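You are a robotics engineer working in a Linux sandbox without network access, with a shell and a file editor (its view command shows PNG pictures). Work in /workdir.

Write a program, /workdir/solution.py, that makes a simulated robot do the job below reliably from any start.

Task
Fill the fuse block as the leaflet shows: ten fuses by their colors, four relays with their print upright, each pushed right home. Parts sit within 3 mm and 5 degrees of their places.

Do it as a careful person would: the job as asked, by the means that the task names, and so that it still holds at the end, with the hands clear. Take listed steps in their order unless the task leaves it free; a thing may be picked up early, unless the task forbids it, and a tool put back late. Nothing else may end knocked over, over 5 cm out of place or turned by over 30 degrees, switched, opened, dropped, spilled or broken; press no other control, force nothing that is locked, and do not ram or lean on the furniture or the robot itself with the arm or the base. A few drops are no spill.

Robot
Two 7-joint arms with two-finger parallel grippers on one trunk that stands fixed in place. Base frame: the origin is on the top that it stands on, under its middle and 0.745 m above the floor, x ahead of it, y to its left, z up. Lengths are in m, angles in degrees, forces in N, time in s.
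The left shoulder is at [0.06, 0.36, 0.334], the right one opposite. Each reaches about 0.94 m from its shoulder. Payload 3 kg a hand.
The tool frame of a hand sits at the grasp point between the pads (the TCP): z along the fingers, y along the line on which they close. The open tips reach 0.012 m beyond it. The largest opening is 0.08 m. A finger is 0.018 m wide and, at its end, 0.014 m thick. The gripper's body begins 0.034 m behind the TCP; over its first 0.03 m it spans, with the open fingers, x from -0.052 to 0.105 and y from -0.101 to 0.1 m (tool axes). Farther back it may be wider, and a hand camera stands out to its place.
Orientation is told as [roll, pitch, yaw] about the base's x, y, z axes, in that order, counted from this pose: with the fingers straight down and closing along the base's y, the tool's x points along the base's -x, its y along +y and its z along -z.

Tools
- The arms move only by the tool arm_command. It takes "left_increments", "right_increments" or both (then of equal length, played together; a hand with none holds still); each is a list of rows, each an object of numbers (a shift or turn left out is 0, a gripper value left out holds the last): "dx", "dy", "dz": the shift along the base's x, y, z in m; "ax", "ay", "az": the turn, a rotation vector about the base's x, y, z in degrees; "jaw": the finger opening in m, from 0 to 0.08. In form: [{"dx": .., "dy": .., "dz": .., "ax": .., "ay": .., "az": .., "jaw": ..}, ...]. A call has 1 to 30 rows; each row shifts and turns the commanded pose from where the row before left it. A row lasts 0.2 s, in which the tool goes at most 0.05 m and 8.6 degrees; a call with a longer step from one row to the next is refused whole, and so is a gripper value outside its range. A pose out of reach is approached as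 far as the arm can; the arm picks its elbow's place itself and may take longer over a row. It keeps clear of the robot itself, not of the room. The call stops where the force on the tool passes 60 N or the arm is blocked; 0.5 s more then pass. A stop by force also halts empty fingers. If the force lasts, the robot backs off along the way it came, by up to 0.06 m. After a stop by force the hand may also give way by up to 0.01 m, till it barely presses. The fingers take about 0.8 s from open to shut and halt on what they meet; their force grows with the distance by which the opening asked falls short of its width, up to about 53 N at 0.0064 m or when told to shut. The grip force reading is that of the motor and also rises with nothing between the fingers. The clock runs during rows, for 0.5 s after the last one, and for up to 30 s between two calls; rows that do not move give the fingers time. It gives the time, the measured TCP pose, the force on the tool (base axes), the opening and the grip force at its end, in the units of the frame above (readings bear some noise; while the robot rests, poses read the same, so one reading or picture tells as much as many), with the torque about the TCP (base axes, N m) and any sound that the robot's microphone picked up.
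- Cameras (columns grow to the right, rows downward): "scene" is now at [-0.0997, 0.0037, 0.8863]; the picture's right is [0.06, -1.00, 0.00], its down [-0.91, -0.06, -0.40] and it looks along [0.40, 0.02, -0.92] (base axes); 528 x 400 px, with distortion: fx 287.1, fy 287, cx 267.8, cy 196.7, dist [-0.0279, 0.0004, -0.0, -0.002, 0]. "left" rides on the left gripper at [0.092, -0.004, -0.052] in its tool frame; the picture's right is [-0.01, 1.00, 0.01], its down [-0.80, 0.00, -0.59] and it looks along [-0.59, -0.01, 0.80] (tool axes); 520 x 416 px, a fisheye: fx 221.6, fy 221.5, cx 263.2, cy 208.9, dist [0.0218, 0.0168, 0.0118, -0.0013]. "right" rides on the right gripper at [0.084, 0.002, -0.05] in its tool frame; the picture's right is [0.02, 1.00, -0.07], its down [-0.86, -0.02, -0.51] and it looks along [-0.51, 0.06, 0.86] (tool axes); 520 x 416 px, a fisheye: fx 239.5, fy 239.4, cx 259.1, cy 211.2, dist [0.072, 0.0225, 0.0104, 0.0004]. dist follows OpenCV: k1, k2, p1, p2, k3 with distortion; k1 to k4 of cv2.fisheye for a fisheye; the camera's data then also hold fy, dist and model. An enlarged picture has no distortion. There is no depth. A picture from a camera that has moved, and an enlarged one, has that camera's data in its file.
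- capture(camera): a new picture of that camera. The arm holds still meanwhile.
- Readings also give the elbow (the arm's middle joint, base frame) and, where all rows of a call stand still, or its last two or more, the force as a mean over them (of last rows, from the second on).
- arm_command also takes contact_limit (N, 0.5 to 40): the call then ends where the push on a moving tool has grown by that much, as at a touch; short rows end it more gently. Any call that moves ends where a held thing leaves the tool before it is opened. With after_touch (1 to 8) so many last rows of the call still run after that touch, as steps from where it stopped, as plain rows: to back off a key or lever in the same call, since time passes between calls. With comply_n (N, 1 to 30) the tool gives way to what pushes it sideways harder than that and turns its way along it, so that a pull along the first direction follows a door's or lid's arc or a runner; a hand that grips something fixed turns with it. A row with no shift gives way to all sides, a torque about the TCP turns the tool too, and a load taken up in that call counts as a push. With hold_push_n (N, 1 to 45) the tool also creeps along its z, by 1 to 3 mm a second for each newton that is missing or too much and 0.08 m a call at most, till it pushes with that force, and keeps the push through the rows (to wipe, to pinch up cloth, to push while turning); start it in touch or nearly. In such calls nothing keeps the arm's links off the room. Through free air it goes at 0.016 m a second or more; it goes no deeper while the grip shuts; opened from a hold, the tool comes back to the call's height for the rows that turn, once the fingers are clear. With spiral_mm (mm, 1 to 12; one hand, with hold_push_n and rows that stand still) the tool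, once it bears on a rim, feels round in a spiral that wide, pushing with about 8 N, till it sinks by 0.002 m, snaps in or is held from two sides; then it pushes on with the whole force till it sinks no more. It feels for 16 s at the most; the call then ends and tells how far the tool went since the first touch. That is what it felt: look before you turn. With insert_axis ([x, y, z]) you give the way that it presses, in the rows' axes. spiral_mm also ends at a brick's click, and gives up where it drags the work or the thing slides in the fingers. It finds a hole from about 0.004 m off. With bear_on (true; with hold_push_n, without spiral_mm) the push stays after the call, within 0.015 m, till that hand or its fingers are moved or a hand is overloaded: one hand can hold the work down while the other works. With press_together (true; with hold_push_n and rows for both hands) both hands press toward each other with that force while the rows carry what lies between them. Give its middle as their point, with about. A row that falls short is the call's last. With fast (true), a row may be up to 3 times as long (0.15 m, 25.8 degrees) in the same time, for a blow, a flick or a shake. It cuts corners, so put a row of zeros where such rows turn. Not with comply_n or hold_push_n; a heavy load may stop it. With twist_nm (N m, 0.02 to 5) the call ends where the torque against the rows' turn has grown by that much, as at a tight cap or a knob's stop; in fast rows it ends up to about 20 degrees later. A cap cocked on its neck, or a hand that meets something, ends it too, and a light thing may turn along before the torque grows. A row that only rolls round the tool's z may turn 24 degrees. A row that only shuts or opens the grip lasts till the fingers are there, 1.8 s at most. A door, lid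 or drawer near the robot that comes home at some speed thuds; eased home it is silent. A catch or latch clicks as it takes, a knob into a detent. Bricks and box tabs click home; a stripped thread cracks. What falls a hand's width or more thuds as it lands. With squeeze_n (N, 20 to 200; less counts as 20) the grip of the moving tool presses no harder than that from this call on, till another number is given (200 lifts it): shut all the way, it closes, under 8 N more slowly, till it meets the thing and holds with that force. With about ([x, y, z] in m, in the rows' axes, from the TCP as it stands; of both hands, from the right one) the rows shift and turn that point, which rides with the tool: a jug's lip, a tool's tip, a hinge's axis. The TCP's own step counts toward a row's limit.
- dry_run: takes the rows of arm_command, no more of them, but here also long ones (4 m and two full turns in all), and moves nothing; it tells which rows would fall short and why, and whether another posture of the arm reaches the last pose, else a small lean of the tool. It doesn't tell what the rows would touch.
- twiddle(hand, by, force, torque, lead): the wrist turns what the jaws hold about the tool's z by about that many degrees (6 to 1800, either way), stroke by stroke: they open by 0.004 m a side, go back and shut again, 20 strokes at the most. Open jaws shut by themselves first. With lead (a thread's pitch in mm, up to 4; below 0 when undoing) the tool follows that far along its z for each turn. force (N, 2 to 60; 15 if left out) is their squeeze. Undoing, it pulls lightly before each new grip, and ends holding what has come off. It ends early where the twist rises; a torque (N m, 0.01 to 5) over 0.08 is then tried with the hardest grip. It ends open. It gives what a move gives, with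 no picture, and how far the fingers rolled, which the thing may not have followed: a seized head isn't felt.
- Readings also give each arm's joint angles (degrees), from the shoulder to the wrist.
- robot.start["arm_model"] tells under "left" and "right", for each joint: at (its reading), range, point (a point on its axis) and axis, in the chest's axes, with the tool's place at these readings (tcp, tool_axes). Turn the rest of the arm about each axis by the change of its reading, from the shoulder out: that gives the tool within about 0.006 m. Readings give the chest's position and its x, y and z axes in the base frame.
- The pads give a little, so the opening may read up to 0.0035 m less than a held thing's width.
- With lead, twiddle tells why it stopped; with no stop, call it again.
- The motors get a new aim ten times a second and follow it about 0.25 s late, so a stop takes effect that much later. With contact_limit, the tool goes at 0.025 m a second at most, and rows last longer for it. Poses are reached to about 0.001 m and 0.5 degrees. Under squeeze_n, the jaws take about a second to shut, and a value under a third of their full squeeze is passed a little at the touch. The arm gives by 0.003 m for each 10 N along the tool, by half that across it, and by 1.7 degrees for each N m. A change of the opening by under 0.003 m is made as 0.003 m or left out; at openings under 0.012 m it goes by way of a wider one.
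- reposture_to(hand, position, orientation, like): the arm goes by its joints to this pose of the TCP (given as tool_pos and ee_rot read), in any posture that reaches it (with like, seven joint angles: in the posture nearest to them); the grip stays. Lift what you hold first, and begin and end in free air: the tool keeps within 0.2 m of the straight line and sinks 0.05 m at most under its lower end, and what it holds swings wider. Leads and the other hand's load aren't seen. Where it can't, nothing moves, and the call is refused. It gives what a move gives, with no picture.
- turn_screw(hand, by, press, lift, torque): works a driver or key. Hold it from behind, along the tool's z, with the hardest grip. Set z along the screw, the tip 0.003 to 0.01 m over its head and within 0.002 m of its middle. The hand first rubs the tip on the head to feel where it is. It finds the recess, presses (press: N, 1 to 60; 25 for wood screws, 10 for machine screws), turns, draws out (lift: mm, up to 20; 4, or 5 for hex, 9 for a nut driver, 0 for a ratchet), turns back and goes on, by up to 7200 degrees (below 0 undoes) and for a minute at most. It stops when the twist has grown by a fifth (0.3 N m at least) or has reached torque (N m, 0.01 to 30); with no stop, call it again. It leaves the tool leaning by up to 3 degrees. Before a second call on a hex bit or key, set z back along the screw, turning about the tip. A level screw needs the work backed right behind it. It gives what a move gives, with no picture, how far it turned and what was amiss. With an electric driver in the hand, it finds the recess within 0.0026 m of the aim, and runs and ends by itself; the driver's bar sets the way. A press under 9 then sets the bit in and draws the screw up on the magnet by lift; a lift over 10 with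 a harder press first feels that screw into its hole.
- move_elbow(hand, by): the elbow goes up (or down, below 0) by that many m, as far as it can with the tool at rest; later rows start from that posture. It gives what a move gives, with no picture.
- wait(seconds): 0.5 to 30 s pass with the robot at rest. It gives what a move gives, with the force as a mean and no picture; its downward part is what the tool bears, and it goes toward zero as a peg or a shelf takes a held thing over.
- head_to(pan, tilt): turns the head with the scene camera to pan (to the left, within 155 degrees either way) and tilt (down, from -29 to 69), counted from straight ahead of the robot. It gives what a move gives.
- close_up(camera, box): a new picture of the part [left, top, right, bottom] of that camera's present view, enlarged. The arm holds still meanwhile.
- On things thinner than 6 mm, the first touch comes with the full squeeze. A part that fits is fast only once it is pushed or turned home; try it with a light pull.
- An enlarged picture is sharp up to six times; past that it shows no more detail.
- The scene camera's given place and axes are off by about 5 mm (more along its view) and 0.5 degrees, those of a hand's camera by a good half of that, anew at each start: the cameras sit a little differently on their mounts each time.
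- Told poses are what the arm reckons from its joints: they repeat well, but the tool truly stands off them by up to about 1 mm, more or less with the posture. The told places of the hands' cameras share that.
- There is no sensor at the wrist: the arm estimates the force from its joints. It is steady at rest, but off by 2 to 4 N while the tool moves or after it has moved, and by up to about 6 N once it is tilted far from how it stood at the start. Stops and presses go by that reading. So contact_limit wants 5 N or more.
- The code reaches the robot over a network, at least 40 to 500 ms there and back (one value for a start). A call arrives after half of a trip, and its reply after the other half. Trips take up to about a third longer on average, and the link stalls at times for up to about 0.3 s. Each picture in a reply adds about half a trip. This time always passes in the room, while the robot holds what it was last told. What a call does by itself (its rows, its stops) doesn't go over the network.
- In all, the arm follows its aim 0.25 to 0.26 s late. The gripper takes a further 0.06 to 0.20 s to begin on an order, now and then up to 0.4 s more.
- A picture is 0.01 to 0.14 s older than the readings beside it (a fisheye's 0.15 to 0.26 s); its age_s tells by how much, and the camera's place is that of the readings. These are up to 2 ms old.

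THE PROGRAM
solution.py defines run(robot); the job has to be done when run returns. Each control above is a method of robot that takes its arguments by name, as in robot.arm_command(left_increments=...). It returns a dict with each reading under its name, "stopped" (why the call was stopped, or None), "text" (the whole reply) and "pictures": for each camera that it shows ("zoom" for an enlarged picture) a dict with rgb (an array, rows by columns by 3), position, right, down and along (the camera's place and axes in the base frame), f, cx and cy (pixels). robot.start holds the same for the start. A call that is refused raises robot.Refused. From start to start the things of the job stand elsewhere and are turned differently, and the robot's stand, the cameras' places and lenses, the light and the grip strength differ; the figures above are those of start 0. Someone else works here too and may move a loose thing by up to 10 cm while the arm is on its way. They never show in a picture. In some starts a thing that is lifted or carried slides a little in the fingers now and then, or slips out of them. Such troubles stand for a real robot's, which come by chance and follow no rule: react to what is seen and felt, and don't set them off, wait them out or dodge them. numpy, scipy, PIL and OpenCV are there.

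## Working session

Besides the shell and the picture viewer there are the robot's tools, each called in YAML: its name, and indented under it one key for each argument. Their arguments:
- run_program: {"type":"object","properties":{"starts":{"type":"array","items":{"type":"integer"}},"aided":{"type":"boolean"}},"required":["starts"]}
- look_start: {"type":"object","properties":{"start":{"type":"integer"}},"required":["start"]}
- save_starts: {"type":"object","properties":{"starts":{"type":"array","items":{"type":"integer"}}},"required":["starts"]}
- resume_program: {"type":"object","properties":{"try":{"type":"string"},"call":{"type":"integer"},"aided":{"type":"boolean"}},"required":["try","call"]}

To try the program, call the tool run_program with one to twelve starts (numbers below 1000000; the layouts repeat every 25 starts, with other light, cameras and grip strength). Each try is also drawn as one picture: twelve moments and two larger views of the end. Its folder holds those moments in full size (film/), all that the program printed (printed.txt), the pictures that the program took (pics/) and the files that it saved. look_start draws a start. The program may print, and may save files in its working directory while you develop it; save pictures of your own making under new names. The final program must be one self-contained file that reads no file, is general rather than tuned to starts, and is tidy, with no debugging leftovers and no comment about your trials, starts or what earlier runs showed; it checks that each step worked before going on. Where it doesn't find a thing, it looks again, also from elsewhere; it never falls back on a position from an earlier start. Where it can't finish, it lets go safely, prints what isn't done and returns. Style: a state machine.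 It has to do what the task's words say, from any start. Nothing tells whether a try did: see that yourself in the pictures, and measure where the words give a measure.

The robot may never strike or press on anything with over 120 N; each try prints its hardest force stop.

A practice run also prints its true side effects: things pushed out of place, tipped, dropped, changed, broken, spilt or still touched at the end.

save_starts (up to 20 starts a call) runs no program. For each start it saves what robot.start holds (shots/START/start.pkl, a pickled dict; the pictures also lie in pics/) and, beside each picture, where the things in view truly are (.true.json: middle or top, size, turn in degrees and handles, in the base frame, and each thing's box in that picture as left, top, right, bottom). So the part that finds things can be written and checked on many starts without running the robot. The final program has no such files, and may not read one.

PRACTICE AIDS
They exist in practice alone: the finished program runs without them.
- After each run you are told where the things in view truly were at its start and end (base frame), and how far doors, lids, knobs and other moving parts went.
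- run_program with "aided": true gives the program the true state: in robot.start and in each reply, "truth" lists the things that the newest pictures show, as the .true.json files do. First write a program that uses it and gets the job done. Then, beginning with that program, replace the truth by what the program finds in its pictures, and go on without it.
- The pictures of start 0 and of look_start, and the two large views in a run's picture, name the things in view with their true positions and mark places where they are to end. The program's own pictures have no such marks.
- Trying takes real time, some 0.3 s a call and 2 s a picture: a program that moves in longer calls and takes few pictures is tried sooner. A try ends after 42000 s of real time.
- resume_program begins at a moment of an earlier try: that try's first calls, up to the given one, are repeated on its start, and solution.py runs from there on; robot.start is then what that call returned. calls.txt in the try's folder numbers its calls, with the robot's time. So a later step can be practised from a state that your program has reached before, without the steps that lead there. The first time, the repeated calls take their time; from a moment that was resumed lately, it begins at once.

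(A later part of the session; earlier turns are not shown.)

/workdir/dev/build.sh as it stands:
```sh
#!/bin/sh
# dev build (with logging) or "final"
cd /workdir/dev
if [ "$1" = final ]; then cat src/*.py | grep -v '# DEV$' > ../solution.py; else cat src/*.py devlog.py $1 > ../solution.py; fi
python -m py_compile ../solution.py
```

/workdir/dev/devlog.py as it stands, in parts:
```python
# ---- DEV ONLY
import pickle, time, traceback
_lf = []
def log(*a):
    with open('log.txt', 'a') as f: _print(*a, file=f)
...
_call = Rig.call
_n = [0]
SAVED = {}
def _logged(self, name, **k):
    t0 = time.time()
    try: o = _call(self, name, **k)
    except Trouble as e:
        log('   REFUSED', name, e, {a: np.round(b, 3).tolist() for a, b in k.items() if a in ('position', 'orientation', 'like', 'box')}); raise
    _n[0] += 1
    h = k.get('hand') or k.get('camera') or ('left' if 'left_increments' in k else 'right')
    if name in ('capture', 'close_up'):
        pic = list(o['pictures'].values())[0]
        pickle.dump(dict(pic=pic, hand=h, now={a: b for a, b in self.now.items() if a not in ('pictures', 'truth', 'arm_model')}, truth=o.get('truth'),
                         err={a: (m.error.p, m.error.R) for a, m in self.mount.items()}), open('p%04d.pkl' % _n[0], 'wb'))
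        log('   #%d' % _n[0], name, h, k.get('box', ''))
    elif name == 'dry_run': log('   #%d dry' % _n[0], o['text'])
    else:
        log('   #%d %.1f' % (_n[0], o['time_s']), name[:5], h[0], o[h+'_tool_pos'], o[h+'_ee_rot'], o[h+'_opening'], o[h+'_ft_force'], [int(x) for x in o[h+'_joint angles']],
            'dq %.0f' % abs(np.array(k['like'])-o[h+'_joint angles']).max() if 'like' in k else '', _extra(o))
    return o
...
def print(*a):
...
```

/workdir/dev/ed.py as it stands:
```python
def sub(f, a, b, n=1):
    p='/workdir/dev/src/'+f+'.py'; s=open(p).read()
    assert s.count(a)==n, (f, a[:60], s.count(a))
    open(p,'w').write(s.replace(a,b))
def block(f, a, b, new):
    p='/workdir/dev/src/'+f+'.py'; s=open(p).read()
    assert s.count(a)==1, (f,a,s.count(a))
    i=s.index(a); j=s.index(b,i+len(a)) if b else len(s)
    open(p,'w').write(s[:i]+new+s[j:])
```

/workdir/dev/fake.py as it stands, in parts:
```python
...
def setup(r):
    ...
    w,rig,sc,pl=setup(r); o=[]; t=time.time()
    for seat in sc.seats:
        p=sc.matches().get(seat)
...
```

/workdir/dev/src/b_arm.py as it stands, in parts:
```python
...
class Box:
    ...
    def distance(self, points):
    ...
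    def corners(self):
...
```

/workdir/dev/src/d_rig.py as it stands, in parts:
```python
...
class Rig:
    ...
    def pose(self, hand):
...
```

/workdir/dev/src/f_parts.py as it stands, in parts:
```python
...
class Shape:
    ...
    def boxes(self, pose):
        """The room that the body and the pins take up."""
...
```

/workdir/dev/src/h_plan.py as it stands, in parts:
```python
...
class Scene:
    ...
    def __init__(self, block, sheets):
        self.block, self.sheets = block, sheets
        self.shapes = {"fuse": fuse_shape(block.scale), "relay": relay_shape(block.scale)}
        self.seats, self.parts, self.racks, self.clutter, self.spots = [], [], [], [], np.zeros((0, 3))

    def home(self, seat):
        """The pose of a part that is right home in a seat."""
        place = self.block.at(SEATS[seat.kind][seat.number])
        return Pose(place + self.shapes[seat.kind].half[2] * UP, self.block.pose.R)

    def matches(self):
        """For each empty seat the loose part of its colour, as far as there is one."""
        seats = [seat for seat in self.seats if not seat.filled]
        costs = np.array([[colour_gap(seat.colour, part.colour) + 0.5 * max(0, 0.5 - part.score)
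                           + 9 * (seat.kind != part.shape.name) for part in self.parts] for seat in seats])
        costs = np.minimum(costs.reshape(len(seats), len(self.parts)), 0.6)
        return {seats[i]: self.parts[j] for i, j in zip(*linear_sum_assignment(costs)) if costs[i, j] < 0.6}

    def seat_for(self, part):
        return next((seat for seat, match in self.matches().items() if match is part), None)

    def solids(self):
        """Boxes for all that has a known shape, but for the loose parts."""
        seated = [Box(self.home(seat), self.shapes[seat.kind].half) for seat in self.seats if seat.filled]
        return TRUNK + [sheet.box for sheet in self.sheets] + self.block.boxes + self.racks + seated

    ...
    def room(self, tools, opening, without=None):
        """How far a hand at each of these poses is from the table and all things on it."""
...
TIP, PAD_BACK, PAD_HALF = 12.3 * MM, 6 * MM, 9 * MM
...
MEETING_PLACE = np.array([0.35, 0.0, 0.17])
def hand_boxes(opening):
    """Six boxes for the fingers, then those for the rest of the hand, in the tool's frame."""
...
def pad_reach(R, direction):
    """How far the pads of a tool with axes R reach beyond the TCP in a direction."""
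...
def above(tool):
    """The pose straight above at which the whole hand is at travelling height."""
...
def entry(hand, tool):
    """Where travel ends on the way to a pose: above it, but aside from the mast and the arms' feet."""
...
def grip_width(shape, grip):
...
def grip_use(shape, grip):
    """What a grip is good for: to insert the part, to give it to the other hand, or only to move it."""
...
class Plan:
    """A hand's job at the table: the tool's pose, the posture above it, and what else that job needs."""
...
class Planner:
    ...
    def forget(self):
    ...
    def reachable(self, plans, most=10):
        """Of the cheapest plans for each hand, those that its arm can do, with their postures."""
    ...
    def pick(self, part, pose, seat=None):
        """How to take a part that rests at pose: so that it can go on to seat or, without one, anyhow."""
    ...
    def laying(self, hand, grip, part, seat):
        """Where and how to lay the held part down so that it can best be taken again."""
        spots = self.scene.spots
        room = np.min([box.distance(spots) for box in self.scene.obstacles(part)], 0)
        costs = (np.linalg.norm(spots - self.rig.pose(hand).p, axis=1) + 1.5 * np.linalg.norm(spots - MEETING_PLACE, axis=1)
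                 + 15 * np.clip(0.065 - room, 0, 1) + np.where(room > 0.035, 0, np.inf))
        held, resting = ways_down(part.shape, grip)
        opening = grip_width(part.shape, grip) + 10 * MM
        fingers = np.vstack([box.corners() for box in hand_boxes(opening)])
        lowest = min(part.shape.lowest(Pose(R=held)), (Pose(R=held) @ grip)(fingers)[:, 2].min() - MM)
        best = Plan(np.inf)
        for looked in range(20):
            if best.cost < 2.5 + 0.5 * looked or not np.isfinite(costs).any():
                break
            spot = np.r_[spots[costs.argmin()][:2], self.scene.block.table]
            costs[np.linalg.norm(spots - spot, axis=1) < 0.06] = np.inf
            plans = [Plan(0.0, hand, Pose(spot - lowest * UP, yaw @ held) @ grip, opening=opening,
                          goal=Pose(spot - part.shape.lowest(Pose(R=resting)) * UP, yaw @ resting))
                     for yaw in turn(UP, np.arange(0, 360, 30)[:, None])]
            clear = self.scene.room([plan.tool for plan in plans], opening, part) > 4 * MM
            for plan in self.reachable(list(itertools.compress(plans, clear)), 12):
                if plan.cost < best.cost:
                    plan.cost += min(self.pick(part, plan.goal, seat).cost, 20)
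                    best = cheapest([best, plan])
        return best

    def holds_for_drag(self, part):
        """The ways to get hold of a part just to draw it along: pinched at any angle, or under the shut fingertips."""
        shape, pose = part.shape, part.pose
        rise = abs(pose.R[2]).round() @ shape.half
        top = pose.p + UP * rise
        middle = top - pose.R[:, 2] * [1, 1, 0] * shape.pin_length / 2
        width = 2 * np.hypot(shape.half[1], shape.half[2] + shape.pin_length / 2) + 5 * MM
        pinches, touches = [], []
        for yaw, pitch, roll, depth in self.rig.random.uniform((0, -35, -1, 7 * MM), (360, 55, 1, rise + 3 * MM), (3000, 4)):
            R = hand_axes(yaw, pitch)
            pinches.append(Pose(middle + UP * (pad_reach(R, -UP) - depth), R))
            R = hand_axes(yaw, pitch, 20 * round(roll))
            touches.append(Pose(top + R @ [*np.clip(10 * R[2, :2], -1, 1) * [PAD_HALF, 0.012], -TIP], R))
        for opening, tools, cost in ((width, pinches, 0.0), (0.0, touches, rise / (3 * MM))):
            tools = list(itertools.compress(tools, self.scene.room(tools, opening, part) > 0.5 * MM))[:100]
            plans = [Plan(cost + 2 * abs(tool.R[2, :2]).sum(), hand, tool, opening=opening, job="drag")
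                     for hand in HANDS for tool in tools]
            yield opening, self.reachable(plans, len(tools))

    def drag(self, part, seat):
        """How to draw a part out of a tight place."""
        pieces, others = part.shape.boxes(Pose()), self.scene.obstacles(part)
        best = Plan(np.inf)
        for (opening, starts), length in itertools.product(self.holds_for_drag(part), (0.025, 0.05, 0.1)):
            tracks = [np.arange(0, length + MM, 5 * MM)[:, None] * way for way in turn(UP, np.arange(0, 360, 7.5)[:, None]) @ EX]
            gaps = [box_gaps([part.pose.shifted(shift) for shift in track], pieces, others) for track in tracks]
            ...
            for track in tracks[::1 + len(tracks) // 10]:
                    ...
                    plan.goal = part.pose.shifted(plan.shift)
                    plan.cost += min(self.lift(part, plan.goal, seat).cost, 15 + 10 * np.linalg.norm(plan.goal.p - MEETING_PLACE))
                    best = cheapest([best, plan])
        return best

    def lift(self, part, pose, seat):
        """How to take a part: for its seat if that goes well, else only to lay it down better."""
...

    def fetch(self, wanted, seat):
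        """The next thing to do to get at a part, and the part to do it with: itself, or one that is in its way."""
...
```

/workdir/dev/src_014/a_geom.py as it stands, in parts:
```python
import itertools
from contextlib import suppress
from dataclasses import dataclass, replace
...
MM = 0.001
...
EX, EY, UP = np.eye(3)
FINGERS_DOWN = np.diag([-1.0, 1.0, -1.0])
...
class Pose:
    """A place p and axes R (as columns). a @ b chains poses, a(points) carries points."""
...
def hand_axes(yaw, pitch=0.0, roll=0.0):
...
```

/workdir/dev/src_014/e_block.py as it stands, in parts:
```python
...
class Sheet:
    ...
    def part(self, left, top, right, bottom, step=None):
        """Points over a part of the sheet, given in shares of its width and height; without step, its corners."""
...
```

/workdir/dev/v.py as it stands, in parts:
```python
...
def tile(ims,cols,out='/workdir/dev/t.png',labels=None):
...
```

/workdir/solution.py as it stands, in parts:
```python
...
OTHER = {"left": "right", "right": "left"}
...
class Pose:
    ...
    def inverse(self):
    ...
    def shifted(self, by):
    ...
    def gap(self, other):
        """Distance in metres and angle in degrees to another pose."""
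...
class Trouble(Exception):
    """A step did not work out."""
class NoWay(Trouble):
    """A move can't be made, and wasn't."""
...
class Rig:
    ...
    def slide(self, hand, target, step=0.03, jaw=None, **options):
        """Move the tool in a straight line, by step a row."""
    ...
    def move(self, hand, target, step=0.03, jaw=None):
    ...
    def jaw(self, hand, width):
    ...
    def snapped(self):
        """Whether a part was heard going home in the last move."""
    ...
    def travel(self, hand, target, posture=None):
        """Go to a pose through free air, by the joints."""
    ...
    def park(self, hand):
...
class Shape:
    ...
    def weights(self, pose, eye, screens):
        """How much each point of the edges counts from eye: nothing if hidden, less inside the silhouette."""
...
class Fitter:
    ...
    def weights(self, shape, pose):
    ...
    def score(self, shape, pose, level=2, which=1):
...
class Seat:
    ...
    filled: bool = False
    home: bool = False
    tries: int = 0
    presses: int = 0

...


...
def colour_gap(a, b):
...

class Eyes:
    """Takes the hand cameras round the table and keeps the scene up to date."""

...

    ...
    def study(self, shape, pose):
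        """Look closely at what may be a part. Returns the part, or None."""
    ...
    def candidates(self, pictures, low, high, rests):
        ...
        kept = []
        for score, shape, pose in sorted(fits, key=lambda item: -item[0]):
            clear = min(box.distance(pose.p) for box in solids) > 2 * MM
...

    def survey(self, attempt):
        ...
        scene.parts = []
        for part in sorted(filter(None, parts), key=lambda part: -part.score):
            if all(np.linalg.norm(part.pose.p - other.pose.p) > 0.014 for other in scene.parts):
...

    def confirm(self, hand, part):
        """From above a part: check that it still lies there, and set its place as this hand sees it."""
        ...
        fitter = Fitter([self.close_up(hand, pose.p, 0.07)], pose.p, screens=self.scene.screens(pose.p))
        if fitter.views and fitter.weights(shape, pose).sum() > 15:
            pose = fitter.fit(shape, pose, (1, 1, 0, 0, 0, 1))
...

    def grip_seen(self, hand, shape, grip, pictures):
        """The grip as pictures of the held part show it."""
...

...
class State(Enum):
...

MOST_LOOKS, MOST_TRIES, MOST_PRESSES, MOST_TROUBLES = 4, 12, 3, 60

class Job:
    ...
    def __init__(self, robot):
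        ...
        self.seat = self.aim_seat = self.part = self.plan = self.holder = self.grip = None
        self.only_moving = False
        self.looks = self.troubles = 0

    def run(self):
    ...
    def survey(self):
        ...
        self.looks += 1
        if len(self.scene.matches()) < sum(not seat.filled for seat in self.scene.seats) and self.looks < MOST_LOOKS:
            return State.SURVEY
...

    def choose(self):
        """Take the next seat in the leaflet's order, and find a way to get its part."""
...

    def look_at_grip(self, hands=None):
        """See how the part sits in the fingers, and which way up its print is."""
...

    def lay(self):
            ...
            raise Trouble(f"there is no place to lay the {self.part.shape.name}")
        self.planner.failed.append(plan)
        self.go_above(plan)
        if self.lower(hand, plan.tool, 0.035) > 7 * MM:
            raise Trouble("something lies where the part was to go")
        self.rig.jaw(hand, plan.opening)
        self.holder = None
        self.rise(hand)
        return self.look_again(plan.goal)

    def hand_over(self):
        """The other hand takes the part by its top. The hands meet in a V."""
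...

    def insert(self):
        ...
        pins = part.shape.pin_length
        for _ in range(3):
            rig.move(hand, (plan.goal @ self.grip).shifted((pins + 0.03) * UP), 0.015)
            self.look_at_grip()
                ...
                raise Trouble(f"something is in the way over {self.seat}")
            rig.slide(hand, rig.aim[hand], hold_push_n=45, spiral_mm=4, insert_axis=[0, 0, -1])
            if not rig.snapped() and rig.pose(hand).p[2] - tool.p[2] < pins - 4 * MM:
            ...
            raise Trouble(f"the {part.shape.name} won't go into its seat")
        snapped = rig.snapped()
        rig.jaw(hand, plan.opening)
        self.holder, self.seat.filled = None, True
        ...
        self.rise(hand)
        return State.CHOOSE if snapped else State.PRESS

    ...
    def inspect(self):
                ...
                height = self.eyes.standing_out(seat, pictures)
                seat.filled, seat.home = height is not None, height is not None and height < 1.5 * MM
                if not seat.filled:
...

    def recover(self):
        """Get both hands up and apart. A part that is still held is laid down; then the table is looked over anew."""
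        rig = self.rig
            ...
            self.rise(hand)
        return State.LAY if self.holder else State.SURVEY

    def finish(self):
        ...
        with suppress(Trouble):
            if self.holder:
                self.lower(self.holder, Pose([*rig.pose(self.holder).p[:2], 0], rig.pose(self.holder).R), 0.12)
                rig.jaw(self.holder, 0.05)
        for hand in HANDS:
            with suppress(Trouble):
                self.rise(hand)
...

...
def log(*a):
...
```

```bash
cd /workdir/dev; cat > top.py <<'EOF'
from fake import *
def topview(sc,c,half=0.2,S=400,extra=()):
    im=np.full((S,S,3),255,np.uint8); k=S/2/half
    def px(P): return np.c_[S/2-(P[:,1]-c[1])*k,S/2-(P[:,0]-c[0])*k].astype(np.int32)
    for b,col in [(b,(0,0,0)) for b in sc.solids()]+[(b,(200,0,0)) for b in sc.clutter]+[(b,(0,150,0)) for p in sc.parts for b in p.shape.boxes(p.pose)]+[(b,(0,0,255)) for b in extra]:
        cv2.polylines(im,[cv2.convexHull(px(b.corners()))],True,col)
    return im
if __name__=='__main__':
  ims=[]
  for r,xy in (('012_start2',(0.18,-0.42)),('012_start11',(0.17,-0.30)),('012_start6',(0.32,0.09))):
    w,rig,sc,pl=setup(r); part=min(sc.parts,key=lambda p:np.linalg.norm(p.pose.p[:2]-xy))
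    a=pl.drag(part,sc.seat_for(part)); print(a.cost,a.hand,a.shift,a.opening,a.posture, a and Rotation.from_matrix(a.tool.R@FINGERS_DOWN).as_euler('xyz',degrees=True))
    ims.append(topview(sc,xy,extra=[Box(a.tool@b.pose,b.half) for b in hand_boxes(a.opening)] if a else []))
  tile(ims,3)
EOF
python top.py
```

```text
inf None (0.0, 0.0, 0.0) 0.0 None Plan(cost=inf, hand=None, tool=None, posture=None, opening=0.0, grip=None, goal=None, shift=(0.0, 0.0, 0.0), job='fit')
16.30888062948201 right [0.025 0.    0.   ] 0.0 [ 24.7348   6.9971  -9.7872 148.5938  23.2744  79.0756  -4.0047] [20.     53.833  12.3865]
4.399132463663239 right [-0.0496 -0.0065  0.    ] 0.04917016981432645 [ 49.73    16.2222   9.9658 132.4049  -5.0997  31.5632 -31.7534] [-0.     -0.1759 95.3709]
```

View /workdir/dev/t.png

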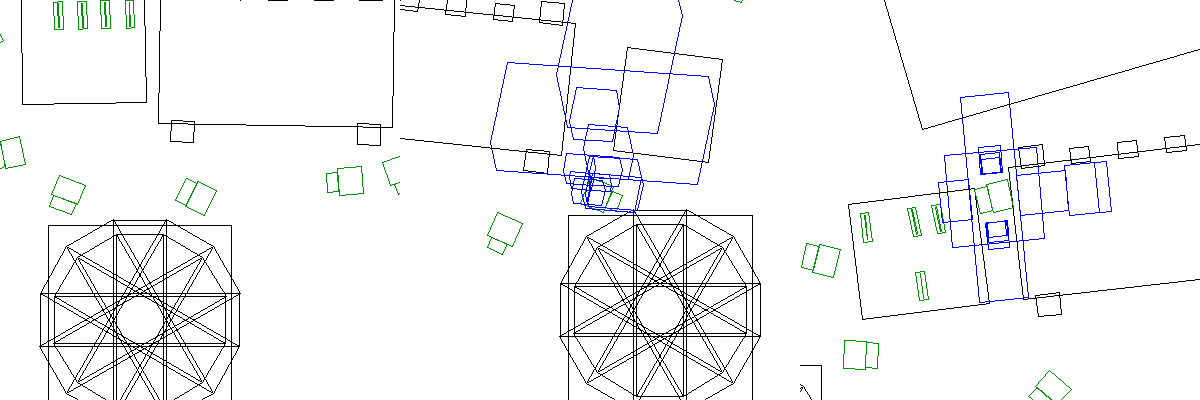

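```bash
cd /workdir/dev; python - <<'EOF'
from ed import *
block('h_plan','    def holds_for_drag','    def drag(self','''    def holds_for_drag(self, part):
        """The ways to get hold of a part just to draw it along: pinched at any angle, under both fingertips or under one."""
        shape, pose = part.shape, part.pose
        rise = abs(pose.R[2]).round() @ shape.half
        top = pose.p + UP * rise
        middle = top - pose.R[:, 2] * [1, 1, 0] * shape.pin_length / 2
        width = 2 * np.hypot(shape.half[1], shape.half[2] + shape.pin_length / 2) + 5 * MM
        pinches, both, one = [], [], []
        for yaw, pitch, roll, depth in self.rig.random.uniform((0, -35, -25, 7 * MM), (360, 55, 25, rise + 3 * MM), (4000, 4)):
            R = hand_axes(yaw, pitch)
            pinches.append(Pose(middle + UP * (pad_reach(R, -UP) - depth) - 7 * MM * R[:, 2] * [1, 1, 0], R))
            R = hand_axes(yaw, pitch, roll - np.clip(roll, -5, 5))
            low = np.clip(10 * R[2, :2], -1, 1)
            both.append(Pose(top + R @ [low[0] * PAD_HALF, low[1] * 0.012, -TIP], R))
            one.append(Pose(top + R @ [low[0] * PAD_HALF, np.sign(roll) * 0.047 + low[1] * 5 * MM, -TIP], R))
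        tippy = rise / (3 * MM)
        for opening, tools, cost in ((width, pinches, 0.0), (0.0, both, tippy), (0.08, one, tippy + 1)):
            tools = list(itertools.compress(tools, self.scene.room(tools, opening, part) > 0.5 * MM))[:100]
            plans = [Plan(cost + 2 * abs(tool.R[2, :2]).sum(), hand, tool, opening=opening, job="wipe" if cost else "pinch")
                     for hand in HANDS for tool in tools]
            yield opening, self.reachable(plans, len(tools))

''')
sub('h_plan','''                    plan.cost += min(self.lift(part, plan.goal, seat).cost, 15 + 10 * np.linalg.norm(plan.goal.p - MEETING_PLACE))
''','''                    with self.scene.filled_up():
                        plan.cost += min(self.lift(part, plan.goal, seat).cost, 20 - 50 * length)
''')
sub('h_plan','''                    plan.cost += min(self.pick(part, plan.goal, seat).cost, 20)
''','''                    with self.scene.filled_up():
                        plan.cost += min(self.pick(part, plan.goal, seat).cost, 20)
''')
sub('h_plan','''        self.seats, self.parts, self.racks, self.clutter, self.spots = [], [], [], [], np.zeros((0, 3))
''','''        self.seats, self.parts, self.racks, self.clutter, self.spots = [], [], [], [], np.zeros((0, 3))
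        self.foreseeing = False

    @contextmanager
    def filled_up(self):
        """Within this, the block takes up the room that it will once it is full."""
        self.foreseeing = True
        yield
        self.foreseeing = False
''')
sub('h_plan','''    def solids(self):
        """Boxes for all that has a known shape, but for the loose parts."""
        seated = [Box(self.home(seat), self.shapes[seat.kind].half) for seat in self.seats if seat.filled]
''','''    def solids(self):
        """Boxes for all that has a known shape, but for the loose parts."""
        seated = [Box(self.home(seat), self.shapes[seat.kind].half) for seat in self.seats if seat.filled or self.foreseeing]
''')
sub('a_geom','import suppress','import contextmanager, suppress')
sub('h_plan','''    def fetch(self''','''    def cramped(self, part):
        """Whether a part lies so near the block that it will be hard to get once that is full."""
        if self.scene.block.boxes[0].distance(part.pose.p) > 0.1:
            return False
        with self.scene.filled_up():
            return self.pick(part, part.pose).cost > 5.5

    def fetch(self''')
s=open('fake.py').read(); i=s.index("    for seat in sc.seats:")
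open('fake.py','w').write(s[:i]+'''    def tag(p,q,a):
        t={'fit':'.','move':'M','pinch':'P','wipe':'W1' if a.opening else 'W2'}[a.job] if a else 'X'
        if a.cost>7 or q is not p or t[0] in 'PW': t+=':%s%.0f%s(%.2f,%.2f)'%('n'*(q is not p),a.cost,p.shape.name[0],*p.pose.p[:2])
        return t
    for p in list(sc.parts):
        if pl.cramped(p): o.append('!'+tag(p,*pl.fetch(p,None))); sc.parts.remove(p)
    for seat in sc.seats:
        p=sc.matches().get(seat)
        if p: o.append(tag(p,*pl.fetch(p,seat))); sc.parts.remove(p)
        seat.filled=True; pl.forget()
    print(r[9:],'%ds'%(time.time()-t),*o,flush=True)
''')
EOF
export OMP_NUM_THREADS=1 OPENBLAS_NUM_THREADS=1; (timeout 1500 python fake.py 0 > o1 2>&1 &  timeout 1500 python fake.py 1 > o2 2>&1; wait); cat o1 o2
```

```text
0 65s !P:3f(0.20,0.06) !W2:3f(0.35,0.16) !M !P:5r(0.28,-0.22) . . . . M . M .
2 59s !W1:21f(0.18,-0.42) !M M M M M P:7f(0.19,-0.29) M M . M . . .
5 8s M . . M . . . . M M . . . .
7 10s . . . M M . M . . M . . . .
9 56s !P:4f(0.34,0.04) P:8r(0.19,-0.31) . M . . M . . M . . M .
11 23s !W1:14r(0.17,-0.30) M . M . . . . M M . . . M
12 73s !P:3f(0.32,0.04) !P:4r(0.33,-0.24) . . M M P:4f(0.22,0.24) . . . . . . .
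14 79s !P:4f(0.40,0.09) . . . . . P:8f(0.18,0.24) . M . . . . .
16 52s !P:4f(0.32,0.04) M:8r(0.21,-0.39) . M . . . P:3f(0.33,0.24) M . . . M .
18 11s !M M . . M . . . . M M . . .
20 40s !W2:4f(0.41,-0.05) !M M M P:8r(0.21,-0.42) . . M M . . M . M
22 93s !M:8f(0.18,-0.27) !M !P:11r(0.18,-0.47) M M M M M . M P:4f(0.39,-0.13) M M M
1 46s M M M M . M P:6f(0.29,-0.10) . . . . M . M
3 37s !M !M !P:9r(0.19,-0.31) . . . . M . M . . M .
6 37s !M M . M . M M . M W2:7f(0.06,0.05) . . . .
8 10s . . M . . M . . . M . . . .
10 110s !P:5f(0.27,-0.03) !P:4f(0.37,0.06) . . . M . . M . M P:4f(0.43,0.17) M M
29 8s !M . . . M . M . . M M M . .
13 9s M . . M . M . . . . . . M .
15 7s . . . M . . M . M . M M M M
17 10s . . . . M . . . M . . . M .
19 37s !P:5f(0.33,-0.01) !M M . M . . M . . . M . .
21 11s . . M . M M . . . . M . . M
```

```bash
cd /workdir/dev
grep -n "def choose" -A26 src/j_job.py | head -5; grep -n "MEETING_PLACE" src/*.py; python ins3.py
```

```text
131:    def choose(self):
132-        """Take the next seat in the leaflet's order, and find a way to get its part."""
133-        matches = self.scene.matches()
134-        self.seat = next((seat for seat in self.scene.seats if seat in matches and seat.tries < MOST_TRIES), None)
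135-        if not self.seat:
src/h_plan.py:69:MEETING_PLACE = np.array([0.35, 0.0, 0.17])
src/h_plan.py:265:        costs = (np.linalg.norm(spots - self.rig.pose(hand).p, axis=1) + 1.5 * np.linalg.norm(spots - MEETING_PLACE, axis=1)
src/j_job.py:253:        meeting = Pose(MEETING_PLACE, hand_axes(-90 * SIDE[taker], -lean))
('relay', 0.7) 14 mean [ 0.5 -0.1 -0.7  0.7] sd [0.3 0.2 1.1 0.6] max [1.  0.6 3.  1.3] n>2.5 0
('relay', 3) 14 mean [ 0.3 -0.1 -0.4  0.8] sd [0.4 0.3 1.2 0.3] max [0.9 0.8 2.9 1.1] n>2.5 0
('fuse', 0.7) 38 mean [-0.1  0.2  0.5  0.3] sd [0.8 0.4 0.4 0.7] max [2.2 0.8 1.3 1.9] n>2.5 0
('fuse', 3) 38 mean [-0.1  0.2  0.5  0.3] sd [0.8 0.4 0.5 1.2] max [2.2 1.4 1.8 4.8] n>2.5 0
```

```bash
cd /workdir; grep -h STUDY runs/014_start*/log.txt | grep -oE "score [0-9.]+" | awk '{printf "%s ",$2}' | tr ' ' '\n' | sort -n | uniq -c | awk '{printf "%s:%s ",$2,$1}'; echo; grep -h STUDY runs/014_start*/log.txt | grep -E "score 0\.[0-4]" | cut -c1-120 | head; grep -h "^SEAT " runs/014_start0/log.txt | tail -14;  grep -h CONFIRM runs/014_start*/log.txt | awk '{printf "%s ",$2}'
```

```text
0.19:11 0.20:9 0.21:5 0.22:8 0.23:5 0.24:8 0.25:1 0.26:3 0.27:2 0.28:3 0.29:1 0.31:1 0.35:6 0.36:2 0.37:1 0.38:1 0.40:1 0.41:1 0.42:1 0.43:3 0.45:2 0.47:2 0.49:2 0.50:3 0.51:1 0.52:4 0.53:6 0.54:3 0.55:12 0.56:5 0.57:2 0.58:6 0.59:5 0.60:8 0.61:9 0.62:5 0.63:6 0.64:15 0.65:11 0.66:10 0.67:5 0.68:8 0.69:7 0.70:12 0.71:12 0.72:4 0.73:3 0.74:1 0.76:1 0.77:1 0.79:2 0.84:1 
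STUDY fuse [0.2742 0.5487 0.0259] [-0.09  0.26  0.96] score 0.25 hue 77 sat 0.04 False 3
STUDY relay [ 0.47   -0.246   0.0073] [0.91 0.41 0.  ] score 0.43 hue 60 sat 0.03 False 3
STUDY fuse [ 0.1138 -0.4386  0.0181] [-0.21  0.11 -0.97] score 0.26 hue 53 sat 0.03 False 3
STUDY fuse [ 0.2894 -0.3377  0.0241] [-0.09 -0.06  0.99] score 0.27 hue 19 sat 0.07 False 3
STUDY fuse [0.4504 0.5625 0.0603] [-0.24  0.23  0.94] score 0.22 hue 61 sat 0.06 False 3
STUDY fuse [ 0.4708 -0.2446  0.0184] [-0.91 -0.4   0.  ] score 0.35 hue 69 sat 0.02 False 3
STUDY fuse [ 0.3895 -0.2499  0.0184] [ 0.94 -0.32  0.07] score 0.42 hue -142 sat 0.52 False 3
STUDY fuse [ 0.1137 -0.4313  0.0183] [-0.26 -0.01 -0.97] score 0.20 hue -166 sat 0.01 False 3
STUDY fuse [0.2562 0.5693 0.0469] [-0.99 -0.11  0.11] score 0.19 hue 39 sat 0.11 False 3
STUDY fuse [0.4444 0.5577 0.0526] [-0.28  0.29  0.91] score 0.23 hue 65 sat 0.03 False 3
SEAT relay 1 from the left 0.65 [-0.1  0.3  1.2]
SEAT relay 2 from the left 0.81 [0.1 0.8 1.2]
SEAT fuse 2 from the left 0.74 [0.2 0.3 1.2]
SEAT fuse 5 from the left 0.72 [0.5 0.5 0.7]
SEAT fuse 4 from the left 0.70 [0.5 0.5 0.9]
SEAT fuse 1 from the left 0.72 [0.4 0.3 0.9]
SEAT fuse 3 from the left 0.71 [0.5 0.4 1. ]
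SEAT relay 3 from the left 0.62 [0.8 0.4 1.5]
SEAT relay 4 from the left 0.60 [-0.   0.7  1.1]
SEAT fuse 9 from the left 0.67 [0.1 0.7 1.4]
SEAT fuse 7 from the left 0.60 [0.5 0.9 1.4]
SEAT fuse 8 from the left 0.66 [-0.6  0.7  1.4]
SEAT fuse 6 from the left 0.59 [0.5 0.3 1.2]
SEAT fuse 10 from the left 0.67 [0.7 1.  1.2]
0.64 0.65 0.77 0.36 0.49 0.57 0.60 0.64 0.70 0.73 0.70 0.62 0.77 0.55 0.53 0.74 0.69 0.67 0.67 0.68 0.77 0.68 0.65 0.78 0.67 0.70 0.69 0.60 0.67 0.66 0.72 0.90 0.54 0.59 0.53 0.48 0.52 0.52 0.54 0.54 0.52 0.53 0.56 0.49 0.54 0.54 0.71 0.74 0.61 0.76 0.68 0.65 0.62 0.65 0.64 0.65 0.63 0.66 0.64 0.65 0.61 0.64 0.65 0.64 0.74 0.70 0.63 0.78 0.67 0.72 0.69 
```

```bash
cd /workdir/dev; python - <<'EOF'
from ed import *
sub('h_plan','MEETING_PLACE = np.array([0.35, 0.0, 0.17])\n','')
sub('h_plan','''        costs = (np.linalg.norm(spots - self.rig.pose(hand).p, axis=1) + 1.5 * np.linalg.norm(spots - MEETING_PLACE, axis=1)
                 + 15 *''','''        costs = (np.linalg.norm(spots - self.rig.pose(hand).p, axis=1) + 1.5 * np.linalg.norm(spots - self.scene.meeting, axis=1)
                 + 15 *''')
sub('h_plan','''        self.foreseeing = False

    @contextmanager''','''        self.misses, self.foreseeing = [], False
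        # The hands meet beside the block, so that a part that slips doesn't fall among the seated ones.
        y = block.pose.p[1]
        self.meeting = np.array([0.35, np.clip(y - np.copysign(0.25, y), -0.13, 0.13), 0.17])

    @contextmanager''')
block('h_plan','    def matches(self)','    def seat_for','''    def matches(self):
        """For each empty seat the loose part of its colour, as far as there is one."""
        seats = [seat for seat in self.seats if not seat.filled]
        gaps = np.array([[colour_gap(seat.colour, part.colour) + 9 * (seat.kind != part.shape.name) for part in self.parts]
                         for seat in seats]).reshape(len(seats), len(self.parts))
        doubt = [max(0, 0.6 - part.score) + 0.2 * sum(np.linalg.norm(part.pose.p - miss) < 0.01 for miss in self.misses)
                 for part in self.parts]
        costs = np.where(gaps < 0.6, gaps + doubt, 9)
        return {seats[i]: self.parts[j] for i, j in zip(*linear_sum_assignment(costs)) if costs[i, j] < 9}

    def complete(self):
        """Whether a part is known for each empty seat."""
        return len(self.matches()) == sum(not seat.filled for seat in self.seats)

''')
sub('g_scene','    home: bool = False\n','    snapped: bool = False\n    home: bool = False\n')
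sub('i_eyes','for score, shape, pose in sorted(fits, key=lambda item: -item[0]):','for score, shape, pose in sorted(fits, key=lambda fit: -standing(*fit[:2])):')
sub('i_eyes','key=lambda part: -part.score):','key=lambda part: -standing(part.score, part.shape)):')
sub('i_eyes','class Eyes:','''def standing(score, shape):
    """Which of two fits at one place counts. The top of a relay alone looks much like a fuse."""
    return score + 0.1 * (shape.name == "relay")


class Eyes:''')
block('i_eyes','        if fitter.views and fitter.weights(shape, pose).sum() > 15:','    def grip_seen','''        if not fitter.views or fitter.weights(shape, pose).sum() < 15:
            return True
        fit = fitter.fit(shape, pose, (0.8, 0.8, 0, 0, 0, 1), levels=(0, 1, 1, 2, 2))
        log('CONFIRM %.2f %.2f' % (fitter.score(shape, fit), fitter.score(shape, pose)), ((fit.p - pose.p) / MM).round(1))  # DEV
        if fit.gap(pose)[0] < 2 * MM:
            part.pose = fit
        return fitter.score(shape, part.pose) > 0.25

''')
sub('j_job','MOST_PRESSES, MOST_TROUBLES = 4, 12, 3, 60','MOST_PRESSES, MOST_TROUBLES = 4, 16, 3, 60')
sub('j_job','''        self.only_moving = False
        self.looks = self.troubles = 0
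''','''        self.looks = self.fumbles = self.troubles = 0
''')
sub('j_job','if len(self.scene.matches()) < sum(not seat.filled for seat in self.scene.seats) and self.looks','if not self.scene.complete() and self.looks')
block('j_job','    def choose(self)','    def look_at_grip','''    def choose(self):
        """Take the next seat in the leaflet's order and plan for its part. Parts that the block would shut in are moved first."""
        scene, matches = self.scene, self.scene.matches()
        seats = [seat for seat in scene.seats if seat in matches and seat.tries < MOST_TRIES]
        if not seats:
            return State.INSPECT
        later = [] if any(seat.filled for seat in scene.seats) else seats[1:]
        early = next((seat for seat in later if seat.tries < 5 and self.planner.cramped(matches[seat])), None)
        self.seat = early or seats[0]
        self.seat.tries += 1
        self.part, self.plan = self.planner.fetch(matches[self.seat], None if early else self.seat)
        log('PLAN', self.seat, 'early' * bool(early), self.plan.job, self.plan.hand, '%.1f' % self.plan.cost, self.part.pose.p.round(3), np.round(self.plan.shift, 3))  # DEV
        if not self.plan:
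            self.seat.tries += 4
            scene.parts.remove(self.part)
            raise Trouble(f"there is no way to get the part for {self.seat}")
        return State.PICK if self.plan.grip else State.DRAG

    def go_above(self, plan):
        self.planner.failed.append(plan)
        self.rig.park(OTHER[plan.hand])
        self.rig.travel(plan.hand, entry(plan.hand, plan.tool), plan.posture)
        self.rig.move(plan.hand, above(plan.tool), jaw=None if self.holder else plan.opening)

    def go_to_part(self):
        """Go above the chosen part and check that it is still there. Returns the plan's tool pose, corrected."""
        planned = self.part.pose
        self.go_above(self.plan)
        if not self.eyes.confirm(self.plan.hand, self.part):
            self.scene.parts.remove(self.part)
            self.scene.misses.append(planned.p)
            raise Trouble(f"the {self.part.shape.name} isn't where it was seen")
        return self.part.pose @ planned.inverse() @ self.plan.tool

    def lower(self, hand, tool, careful=0.045):
        """Go straight down, the last part by feel. Returns how far short of the pose the hand stopped."""
        rig = self.rig
        if rig.pose(hand).p[2] > tool.p[2] + careful:
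            rig.move(hand, tool.shifted(careful * UP), 0.02)
        if not rig.slide(hand, tool, 4 * MM, contact_limit=9) and not rig.now["stopped"]:
            raise NoWay(f"the {hand} hand can't get down there")
        return rig.pose(hand).p[2] - tool.p[2]

    def rise(self, hand):
        """Go up to travelling height, as far as the arm allows."""
        pose = self.rig.aim[hand]
        for target, step in ((above(pose), 0.015), (entry(hand, pose), 0.03)):
            if self.rig.aim[hand].gap(target)[0] > MM:
                with suppress(NoWay):
                    self.rig.move(hand, target, step)

    def holds(self, hand, grip):
        return abs(self.rig.opening(hand) + MM - grip_width(self.part.shape, grip)) < 3.5 * MM

    def look_again(self, hand, pose):
        """Take the hand away, and see how the part lies that should be at pose now."""
        self.rise(hand)
        part = self.eyes.study(self.part.shape, pose)
        if part and part.score > 0.45 and all(other.pose.gap(part.pose)[0] > 0.014 for other in self.scene.parts):
            self.scene.parts.append(part)
        return State.CHOOSE if self.scene.complete() else State.SURVEY

    def drag(self):
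        """Draw a part along the table, out of a tight place."""
        rig, plan, hand = self.rig, self.plan, self.plan.hand
        tool, reach = self.go_to_part(), (0 if plan.job == "pinch" else 6 * MM)
        short = self.lower(hand, tool.shifted(-reach * UP))
        self.scene.parts.remove(self.part)
        if abs(short - reach) > 4 * MM:
            return self.look_again(hand, self.part.pose)
        if plan.job == "pinch":
            rig.jaw(hand, 0)
            rig.slide(hand, rig.aim[hand].shifted(plan.shift + 2 * MM * UP), 4 * MM, contact_limit=15)
            rig.jaw(hand, plan.opening)
        else:
            rig.slide(hand, rig.aim[hand].shifted(plan.shift), 3 * MM, hold_push_n=8, insert_axis=[0, 0, -1])
        return self.look_again(hand, plan.goal)

    def pick(self):
        rig, hand, grip = self.rig, self.plan.hand, self.plan.grip
        short = self.lower(hand, self.go_to_part())
        self.aim_seat = self.scene.seat_for(self.part)
        self.scene.parts.remove(self.part)
        if short < 2 * MM:
            rig.jaw(hand, 0)
        if not self.holds(hand, grip):
            rig.jaw(hand, self.plan.opening)
            self.scene.misses.append(self.part.pose.p)
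            return self.look_again(hand, self.part.pose)
        self.holder, self.grip, self.fumbles = hand, grip, 0
        self.rise(hand)
        self.look_at_grip()
        return self.onward()

    def onward(self):
        use = grip_use(self.part.shape, self.grip) if self.plan.job == "fit" else "move"
        return {"insert": State.INSERT, "give": State.HAND_OVER, "move": State.LAY}[use]

''')
block('j_job','        self.planner.failed.append(plan)\n        self.go_above(plan)\n        if self.lower(hand, plan.tool, 0.035)','    def hand_over','''        self.go_above(plan)
        if self.lower(hand, plan.tool, 0.035) > 7 * MM:
            raise Trouble("something lies where the part was to go")
        self.rig.jaw(hand, plan.opening)
        self.holder = None
        self.planner.failed.pop()
        return self.look_again(hand, plan.goal)

''')
sub('j_job','Pose(MEETING_PLACE,','Pose(self.scene.meeting,')
sub('j_job','''        for _ in range(3):
            rig.move(hand, (plan.goal''','''        for spiral in (4, 3, 6):
            rig.move(hand, (plan.goal''')
sub('j_job','spiral_mm=4','spiral_mm=spiral')
sub('j_job','''        snapped = rig.snapped()
        rig.jaw''','''        self.seat.snapped = rig.snapped()
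        rig.jaw''')
sub('j_job','return State.CHOOSE if snapped else','return State.CHOOSE if self.seat.snapped else')
block('j_job','                seat.filled, seat.home = height is not None','                if not seat.filled','''                seat.filled = seat.snapped or height is not None
                seat.home = seat.snapped if height is None else height < 2.5 * MM
''')
sub('j_job','''        return State.LAY if self.holder else State.SURVEY
''','''        if self.holder:
            self.fumbles += 1
            return self.onward() if self.fumbles < 2 else State.LAY
        return State.CHOOSE if self.scene.complete() else State.SURVEY
''')
sub('j_job','"""Get both hands up and apart. A part that is still held is laid down; then the table is looked over anew."""','"""Get both hands up and apart. With a part in hand try once more, then lay it down; look for a part that is lost."""')
EOF
grep -n "^class Plan" -B2 src/h_plan.py; sed -i 's/^@dataclass\nclass Plan/X/' src/h_plan.py; ./build.sh; python -m pyflakes ../solution.py 2>/dev/null | head
```

```text
178-
179-@dataclass
180:class Plan:
--
198-
199-
200:class Planner:
```

run_program:
  starts: [2,11]
  aided: true

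```text
start 2: the program crashed; ended at 234 s after 155 calls; force stops 0; side effects: none; picture: runs/018_start2/film.png
truly, at the start (base frame, m): maxi fuse middle [0.287, -0.148, -0.004], turned 98.0 degrees; maxi fuse middle [0.116, -0.196, -0.004], turned 150.0 degrees; maxi fuse middle [0.185, -0.287, -0.004], turned 69.0 degrees; maxi fuse middle [0.226, -0.227, -0.004], turned 12.0 degrees; maxi fuse middle [0.183, -0.416, -0.004], turned -26.0 degrees; maxi fuse middle [0.343, -0.203, -0.004], turned 28.0 degrees; maxi fuse middle [0.365, -0.326, 0.013], turned -179.0 degrees; maxi fuse middle [0.364, -0.279, 0.013], turned 1.0 degrees; maxi fuse middle [0.364, -0.303, 0.013], turned 1.0 degrees; maxi fuse middle [0.365, -0.35, 0.013], turned -179.0 degrees; cube relay middle [0.204, -0.62, 0.005], turned 18.0 degrees; cube relay middle [0.125, -0.672, 0.005], turned -45.0 degrees; cube relay middle [0.198, -0.565, 0.005], turned -86.0 degrees; cube relay middle [0.366, -0.788, 0.016], turned -176.0 degrees; leaflet middle [0.64, 0.117, 0.127], turned -91.0 degrees; outlet nut middle [0.48, 0.017, -0.003], turned -58.0 degrees
truly, at the end (base frame, m): maxi fuse middle [0.287, -0.148, -0.004], turned 98.0 degrees; maxi fuse middle [0.116, -0.196, -0.004], turned 150.0 degrees; maxi fuse middle [0.185, -0.287, -0.004], turned 69.0 degrees; maxi fuse middle [0.226, -0.227, -0.004], turned 12.0 degrees; maxi fuse middle [0.183, -0.416, -0.004], turned -26.0 degrees; maxi fuse middle [0.343, -0.203, -0.004], turned 28.0 degrees; maxi fuse middle [0.365, -0.326, 0.013], turned -179.0 degrees; maxi fuse middle [0.364, -0.279, 0.013], turned 1.0 degrees; maxi fuse middle [0.364, -0.303, 0.013], turned 1.0 degrees; maxi fuse middle [0.365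, -0.35, 0.013], turned -179.0 degrees; cube relay middle [0.204, -0.62, 0.005], turned 18.0 degrees; cube relay middle [0.125, -0.672, 0.005], turned -45.0 degrees; cube relay middle [0.198, -0.565, 0.005], turned -86.0 degrees; cube relay middle [0.366, -0.788, 0.016], turned -176.0 degrees; relay holder middle [0.343, -0.757, 0.0], turned -101.0 degrees; leaflet middle [0.559, -0.463, 0.127], turned -92.0 degrees
Traceback (most recent call last):
  File "solution.py", line 1946, in run
    Job(robot).run()
    ~~~~~~~~~~~~~~^^
  File "solution.py", line 1611, in run
    state = getattr(self, state.name.lower())()
  File "solution.py", line 1693, in survey
    self.eyes.survey(self.looks)
    ~~~~~~~~~~~~~~~~^^^^^^^^^^^^
  File "solution.py", line 1528, in survey
    for part in sorted(filter(None, parts), key=lambda part: -standing(part.score, part.shape)):
                ~~~~~~^^^^^^^^^^^^^^^^^^^^^^^^^^^^^^^^^^^^^^^^^^^^^^^^^^^^^^^^^^^^^^^^^^^^^^^^^
  File "solution.py", line 1528, in <lambda>
    for part in sorted(filter(None, parts), key=lambda part: -standing(part.score, part.shape)):
                                                              ~~~~~~~~^^^^^^^^^^^^^^^^^^^^^^^^
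TypeError: 'numpy.ndarray' object is not callable

start 11: the program crashed; ended at 295 s after 177 calls; force stops 0; side effects: none; picture: runs/018_start11/film.png
truly, at the start (base frame, m): maxi fuse middle [0.303, 0.098, 0.013], turned 167.0 degrees; maxi fuse middle [0.249, 0.14, 0.013], turned 163.0 degrees; maxi fuse middle [0.256, 0.163, 0.013], turned 163.0 degrees; maxi fuse middle [0.425, -0.12, -0.004], turned -132.0 degrees; maxi fuse middle [0.253, 0.005, -0.004], turned 45.0 degrees; maxi fuse middle [0.536, 0.023, -0.004], turned -39.0 degrees; maxi fuse middle [0.475, -0.018, -0.004], turned 137.0 degrees; maxi fuse middle [0.242, 0.116, 0.013], turned 163.0 degrees; maxi fuse middle [0.397, 0.044, -0.004], turned -172.0 degrees; maxi fuse middle [0.411, -0.042, -0.004], turned -134.0 degrees; cube relay middle [0.136, -0.203, 0.005], turned 156.0 degrees; cube relay middle [0.173, -0.303, 0.005], turned -112.0 degrees; cube relay middle [0.414, -0.362, 0.005], turned 63.0 degrees; cube relay middle [0.388, -0.44, 0.005], turned 161.0 degrees; leaflet middle [0.567, -0.283, 0.128], turned -98.0 degrees; relay holder middle [0.265, -0.368, 0.0], turned -97.0 degrees
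truly, at the end (base frame, m): maxi fuse middle [0.303, 0.098, 0.013], turned 167.0 degrees; maxi fuse middle [0.249, 0.14, 0.013], turned 163.0 degrees; maxi fuse middle [0.256, 0.163, 0.013], turned 163.0 degrees; maxi fuse middle [0.425, -0.12, -0.004], turned -132.0 degrees; maxi fuse middle [0.253, 0.005, -0.004], turned 45.0 degrees; maxi fuse middle [0.536, 0.023, -0.004], turned -39.0 degrees; maxi fuse middle [0.475, -0.018, -0.004], turned 137.0 degrees; maxi fuse middle [0.242, 0.116, 0.013], turned 163.0 degrees; maxi fuse middle [0.397, 0.044, -0.004], turned -172.0 degrees; maxi fuse middle [0.411, -0.042, -0.004], turned -134.0 degrees; cube relay middle [0.136, -0.203, 0.005], turned 156.0 degrees; cube relay middle [0.173, -0.303, 0.005], turned -112.0 degrees; cube relay middle [0.414, -0.362, 0.005], turned 63.0 degrees; cube relay middle [0.388, -0.44, 0.005], turned 161.0 degrees; relay holder middle [0.265, -0.368, 0.0], turned -97.0 degrees; leaflet middle [0.567, -0.283, 0.128], turned -98.0 degrees
Traceback (most recent call last):
  File "solution.py", line 1946, in run
    Job(robot).run()
    ~~~~~~~~~~~~~~^^
  File "solution.py", line 1611, in run
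    state = getattr(self, state.name.lower())()
  File "solution.py", line 1693, in survey
    self.eyes.survey(self.looks)
    ~~~~~~~~~~~~~~~~^^^^^^^^^^^^
  File "solution.py", line 1528, in survey
    for part in sorted(filter(None, parts), key=lambda part: -standing(part.score, part.shape)):
                ~~~~~~^^^^^^^^^^^^^^^^^^^^^^^^^^^^^^^^^^^^^^^^^^^^^^^^^^^^^^^^^^^^^^^^^^^^^^^^^
  File "solution.py", line 1528, in <lambda>
    for part in sorted(filter(None, parts), key=lambda part: -standing(part.score, part.shape)):
                                                              ~~~~~~~~^^^^^^^^^^^^^^^^^^^^^^^^
TypeError: 'numpy.ndarray' object is not callable
```

```bash
cd /workdir/dev; sed -i 's/-standing(/-precedence(/; s/^def standing(/def precedence(/' src/i_eyes.py; cat > lint.py <<'EOF'
import symtable,builtins,ast,re
src=open('/workdir/solution.py').read(); top=symtable.symtable(src,'s','exec')
G={s.get_name() for s in top.get_symbols() if s.is_assigned() or s.is_imported()}
def walk(t):
    for s in t.get_symbols():
        n=s.get_name()
        if t is not top and str(t.get_type()).endswith(('function','FUNCTION')):
            if s.is_local() and n in G and n!='_': print('shadow',t.get_name(),n)
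            if s.is_local() and not s.is_referenced() and not s.is_parameter() and n!='_' and not any(n in [x.get_name() for x in c.get_symbols()] for c in t.get_children()): print('unused',t.get_name(),n)
        if s.is_global() and n not in G and not hasattr(builtins,n): print('undefined',t.get_name(),n)
    for c in t.get_children(): walk(c)
walk(top)
for n in ast.walk(ast.parse(src)):
    if isinstance(n,ast.FunctionDef) and not n.name.startswith('_') and len(re.findall(r'\b%s\b'%n.name,src,re.I))<2: print('never used',n.name)
for n in G:
    if len(re.findall(r'\b%s\b'%n,src))<2: print('never used',n)
EOF
echo 'python lint.py' >> build.sh; ./build.sh; ls -la --time-style=full-iso ../runs/018_start*/log.txt ../runs/018_start*/p000*
```

```text
shadow _balls y
shadow _balls x
unused seeds facing
shadow drum x
shadow drum y
unused drum half
shadow genexpr y
shadow genexpr y
unused __init__ chest
shadow __init__ h
shadow pose hand
shadow joints hand
shadow opening hand
shadow capture hand
shadow zoom hand
shadow rows hand
shadow slide hand
shadow move hand
shadow jaw hand
shadow push hand
shadow clearance hand
unused clearance coarse
shadow postures hand
shadow path hand
shadow leg hand
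shadow reposture hand
shadow travel hand
shadow park hand
shadow view hand
unused view home
shadow view i
shadow boxes x
shadow boxes y
shadow outlines x
shadow outlines y
shadow outlines w
shadow outlines h
shadow match_slots x
shadow match_slots y
shadow match_slots w
shadow match_slots h
shadow apply x
shadow misfit x
shadow spot_sheets x
shadow spot_sheets w
shadow spot_sheets h
unused __init__ axis
unused __init__ signs
unused __init__ root
unused __init__ tip
unused __init__ index
shadow __init__ i
unused __init__ side
shadow fuse_shape y
shadow relay_shape x
shadow relay_shape y
shadow genexpr dx
unused __init__ edges
shadow support dx
shadow support dy
unused find_tops side
shadow upright_print x
shadow upright_print y
shadow upright_print w
shadow upright_print h
shadow find_racks x
shadow find_racks y
shadow __init__ y
shadow matches i
shadow room hand
unused hand_boxes inner
shadow entry hand
shadow entry y
shadow grips y
shadow taking_grip y
shadow reachable hand
shadow insertion hand
unused pressing top
shadow pressing hand
shadow onward_cost hand
unused pick width
unused pick cost
unused pick grip
unused pick tool
unused pick slack
shadow pick hand
shadow laying hand
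unused laying resting
unused laying lowest
unused holds_for_drag cost
shadow holds_for_drag hand
unused drag pieces
unused drag others
unused drag opening
shadow wall x
shadow close_up hand
shadow views_of hand
unused views_of sides
shadow sweep y
shadow sweep hand
shadow sweep x
shadow candidates x
shadow candidates y
shadow confirm hand
shadow grip_seen hand
shadow find_leaflets hand
shadow find_block hand
shadow read_leaflet hand
shadow lower hand
shadow rise hand
shadow holds hand
shadow look_again hand
shadow drag hand
shadow pick hand
unused look_at_grip middle
shadow look_at_grip hand
shadow lay hand
shadow insert hand
shadow recover hand
shadow lambda hand
shadow finish hand
unused _logged t0
shadow _logged h
shadow _logged x
never used _lf
never used SAVED
never used traceback
-rw-r--r-- 1 agent agent  18219 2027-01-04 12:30:31.702489568 +0000 ../runs/018_start11/log.txt
-rw-r--r-- 1 agent agent 653648 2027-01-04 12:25:35.511826796 +0000 ../runs/018_start11/p0007.pkl
-rw-r--r-- 1 agent agent  15888 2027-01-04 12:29:32.246486725 +0000 ../runs/018_start2/log.txt
-rw-r--r-- 1 agent agent 653625 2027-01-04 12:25:32.050286008 +0000 ../runs/018_start2/p0007.pkl
```

```bash
cd /workdir/dev; python - <<'EOF'
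s=open('lint.py').read()
s=s.replace("G={s.get_name() for s in top.get_symbols() if s.is_assigned() or s.is_imported()}","_g={}; exec(compile(src,'s','exec'),_g); G=set(_g)-{'__builtins__','__doc__'}")
s='\n'.join(l for l in s.split('\n') if "print('unused'" not in l)
open('lint.py','w').write(s)
s=open('devlog.py').read().replace('_lf = []\n','').replace('SAVED = {}\n','').replace(', traceback','')
s=s.replace("log('   #%d' % _n[0], name, h, k.get('box', ''))","log('   #%d' % _n[0], name, h, k.get('box', ''), 'wall %d cpu %d' % (time.time() - _t0, time.process_time()))").replace('_n = [0]','_n = [0]; _t0 = time.time()')
open('devlog.py','w').write(s)
EOF
./build.sh
```

```text
undefined top hand
undefined top i
undefined top x
undefined top y
undefined top _
undefined top dy
undefined top dx
undefined top w
undefined top h
```

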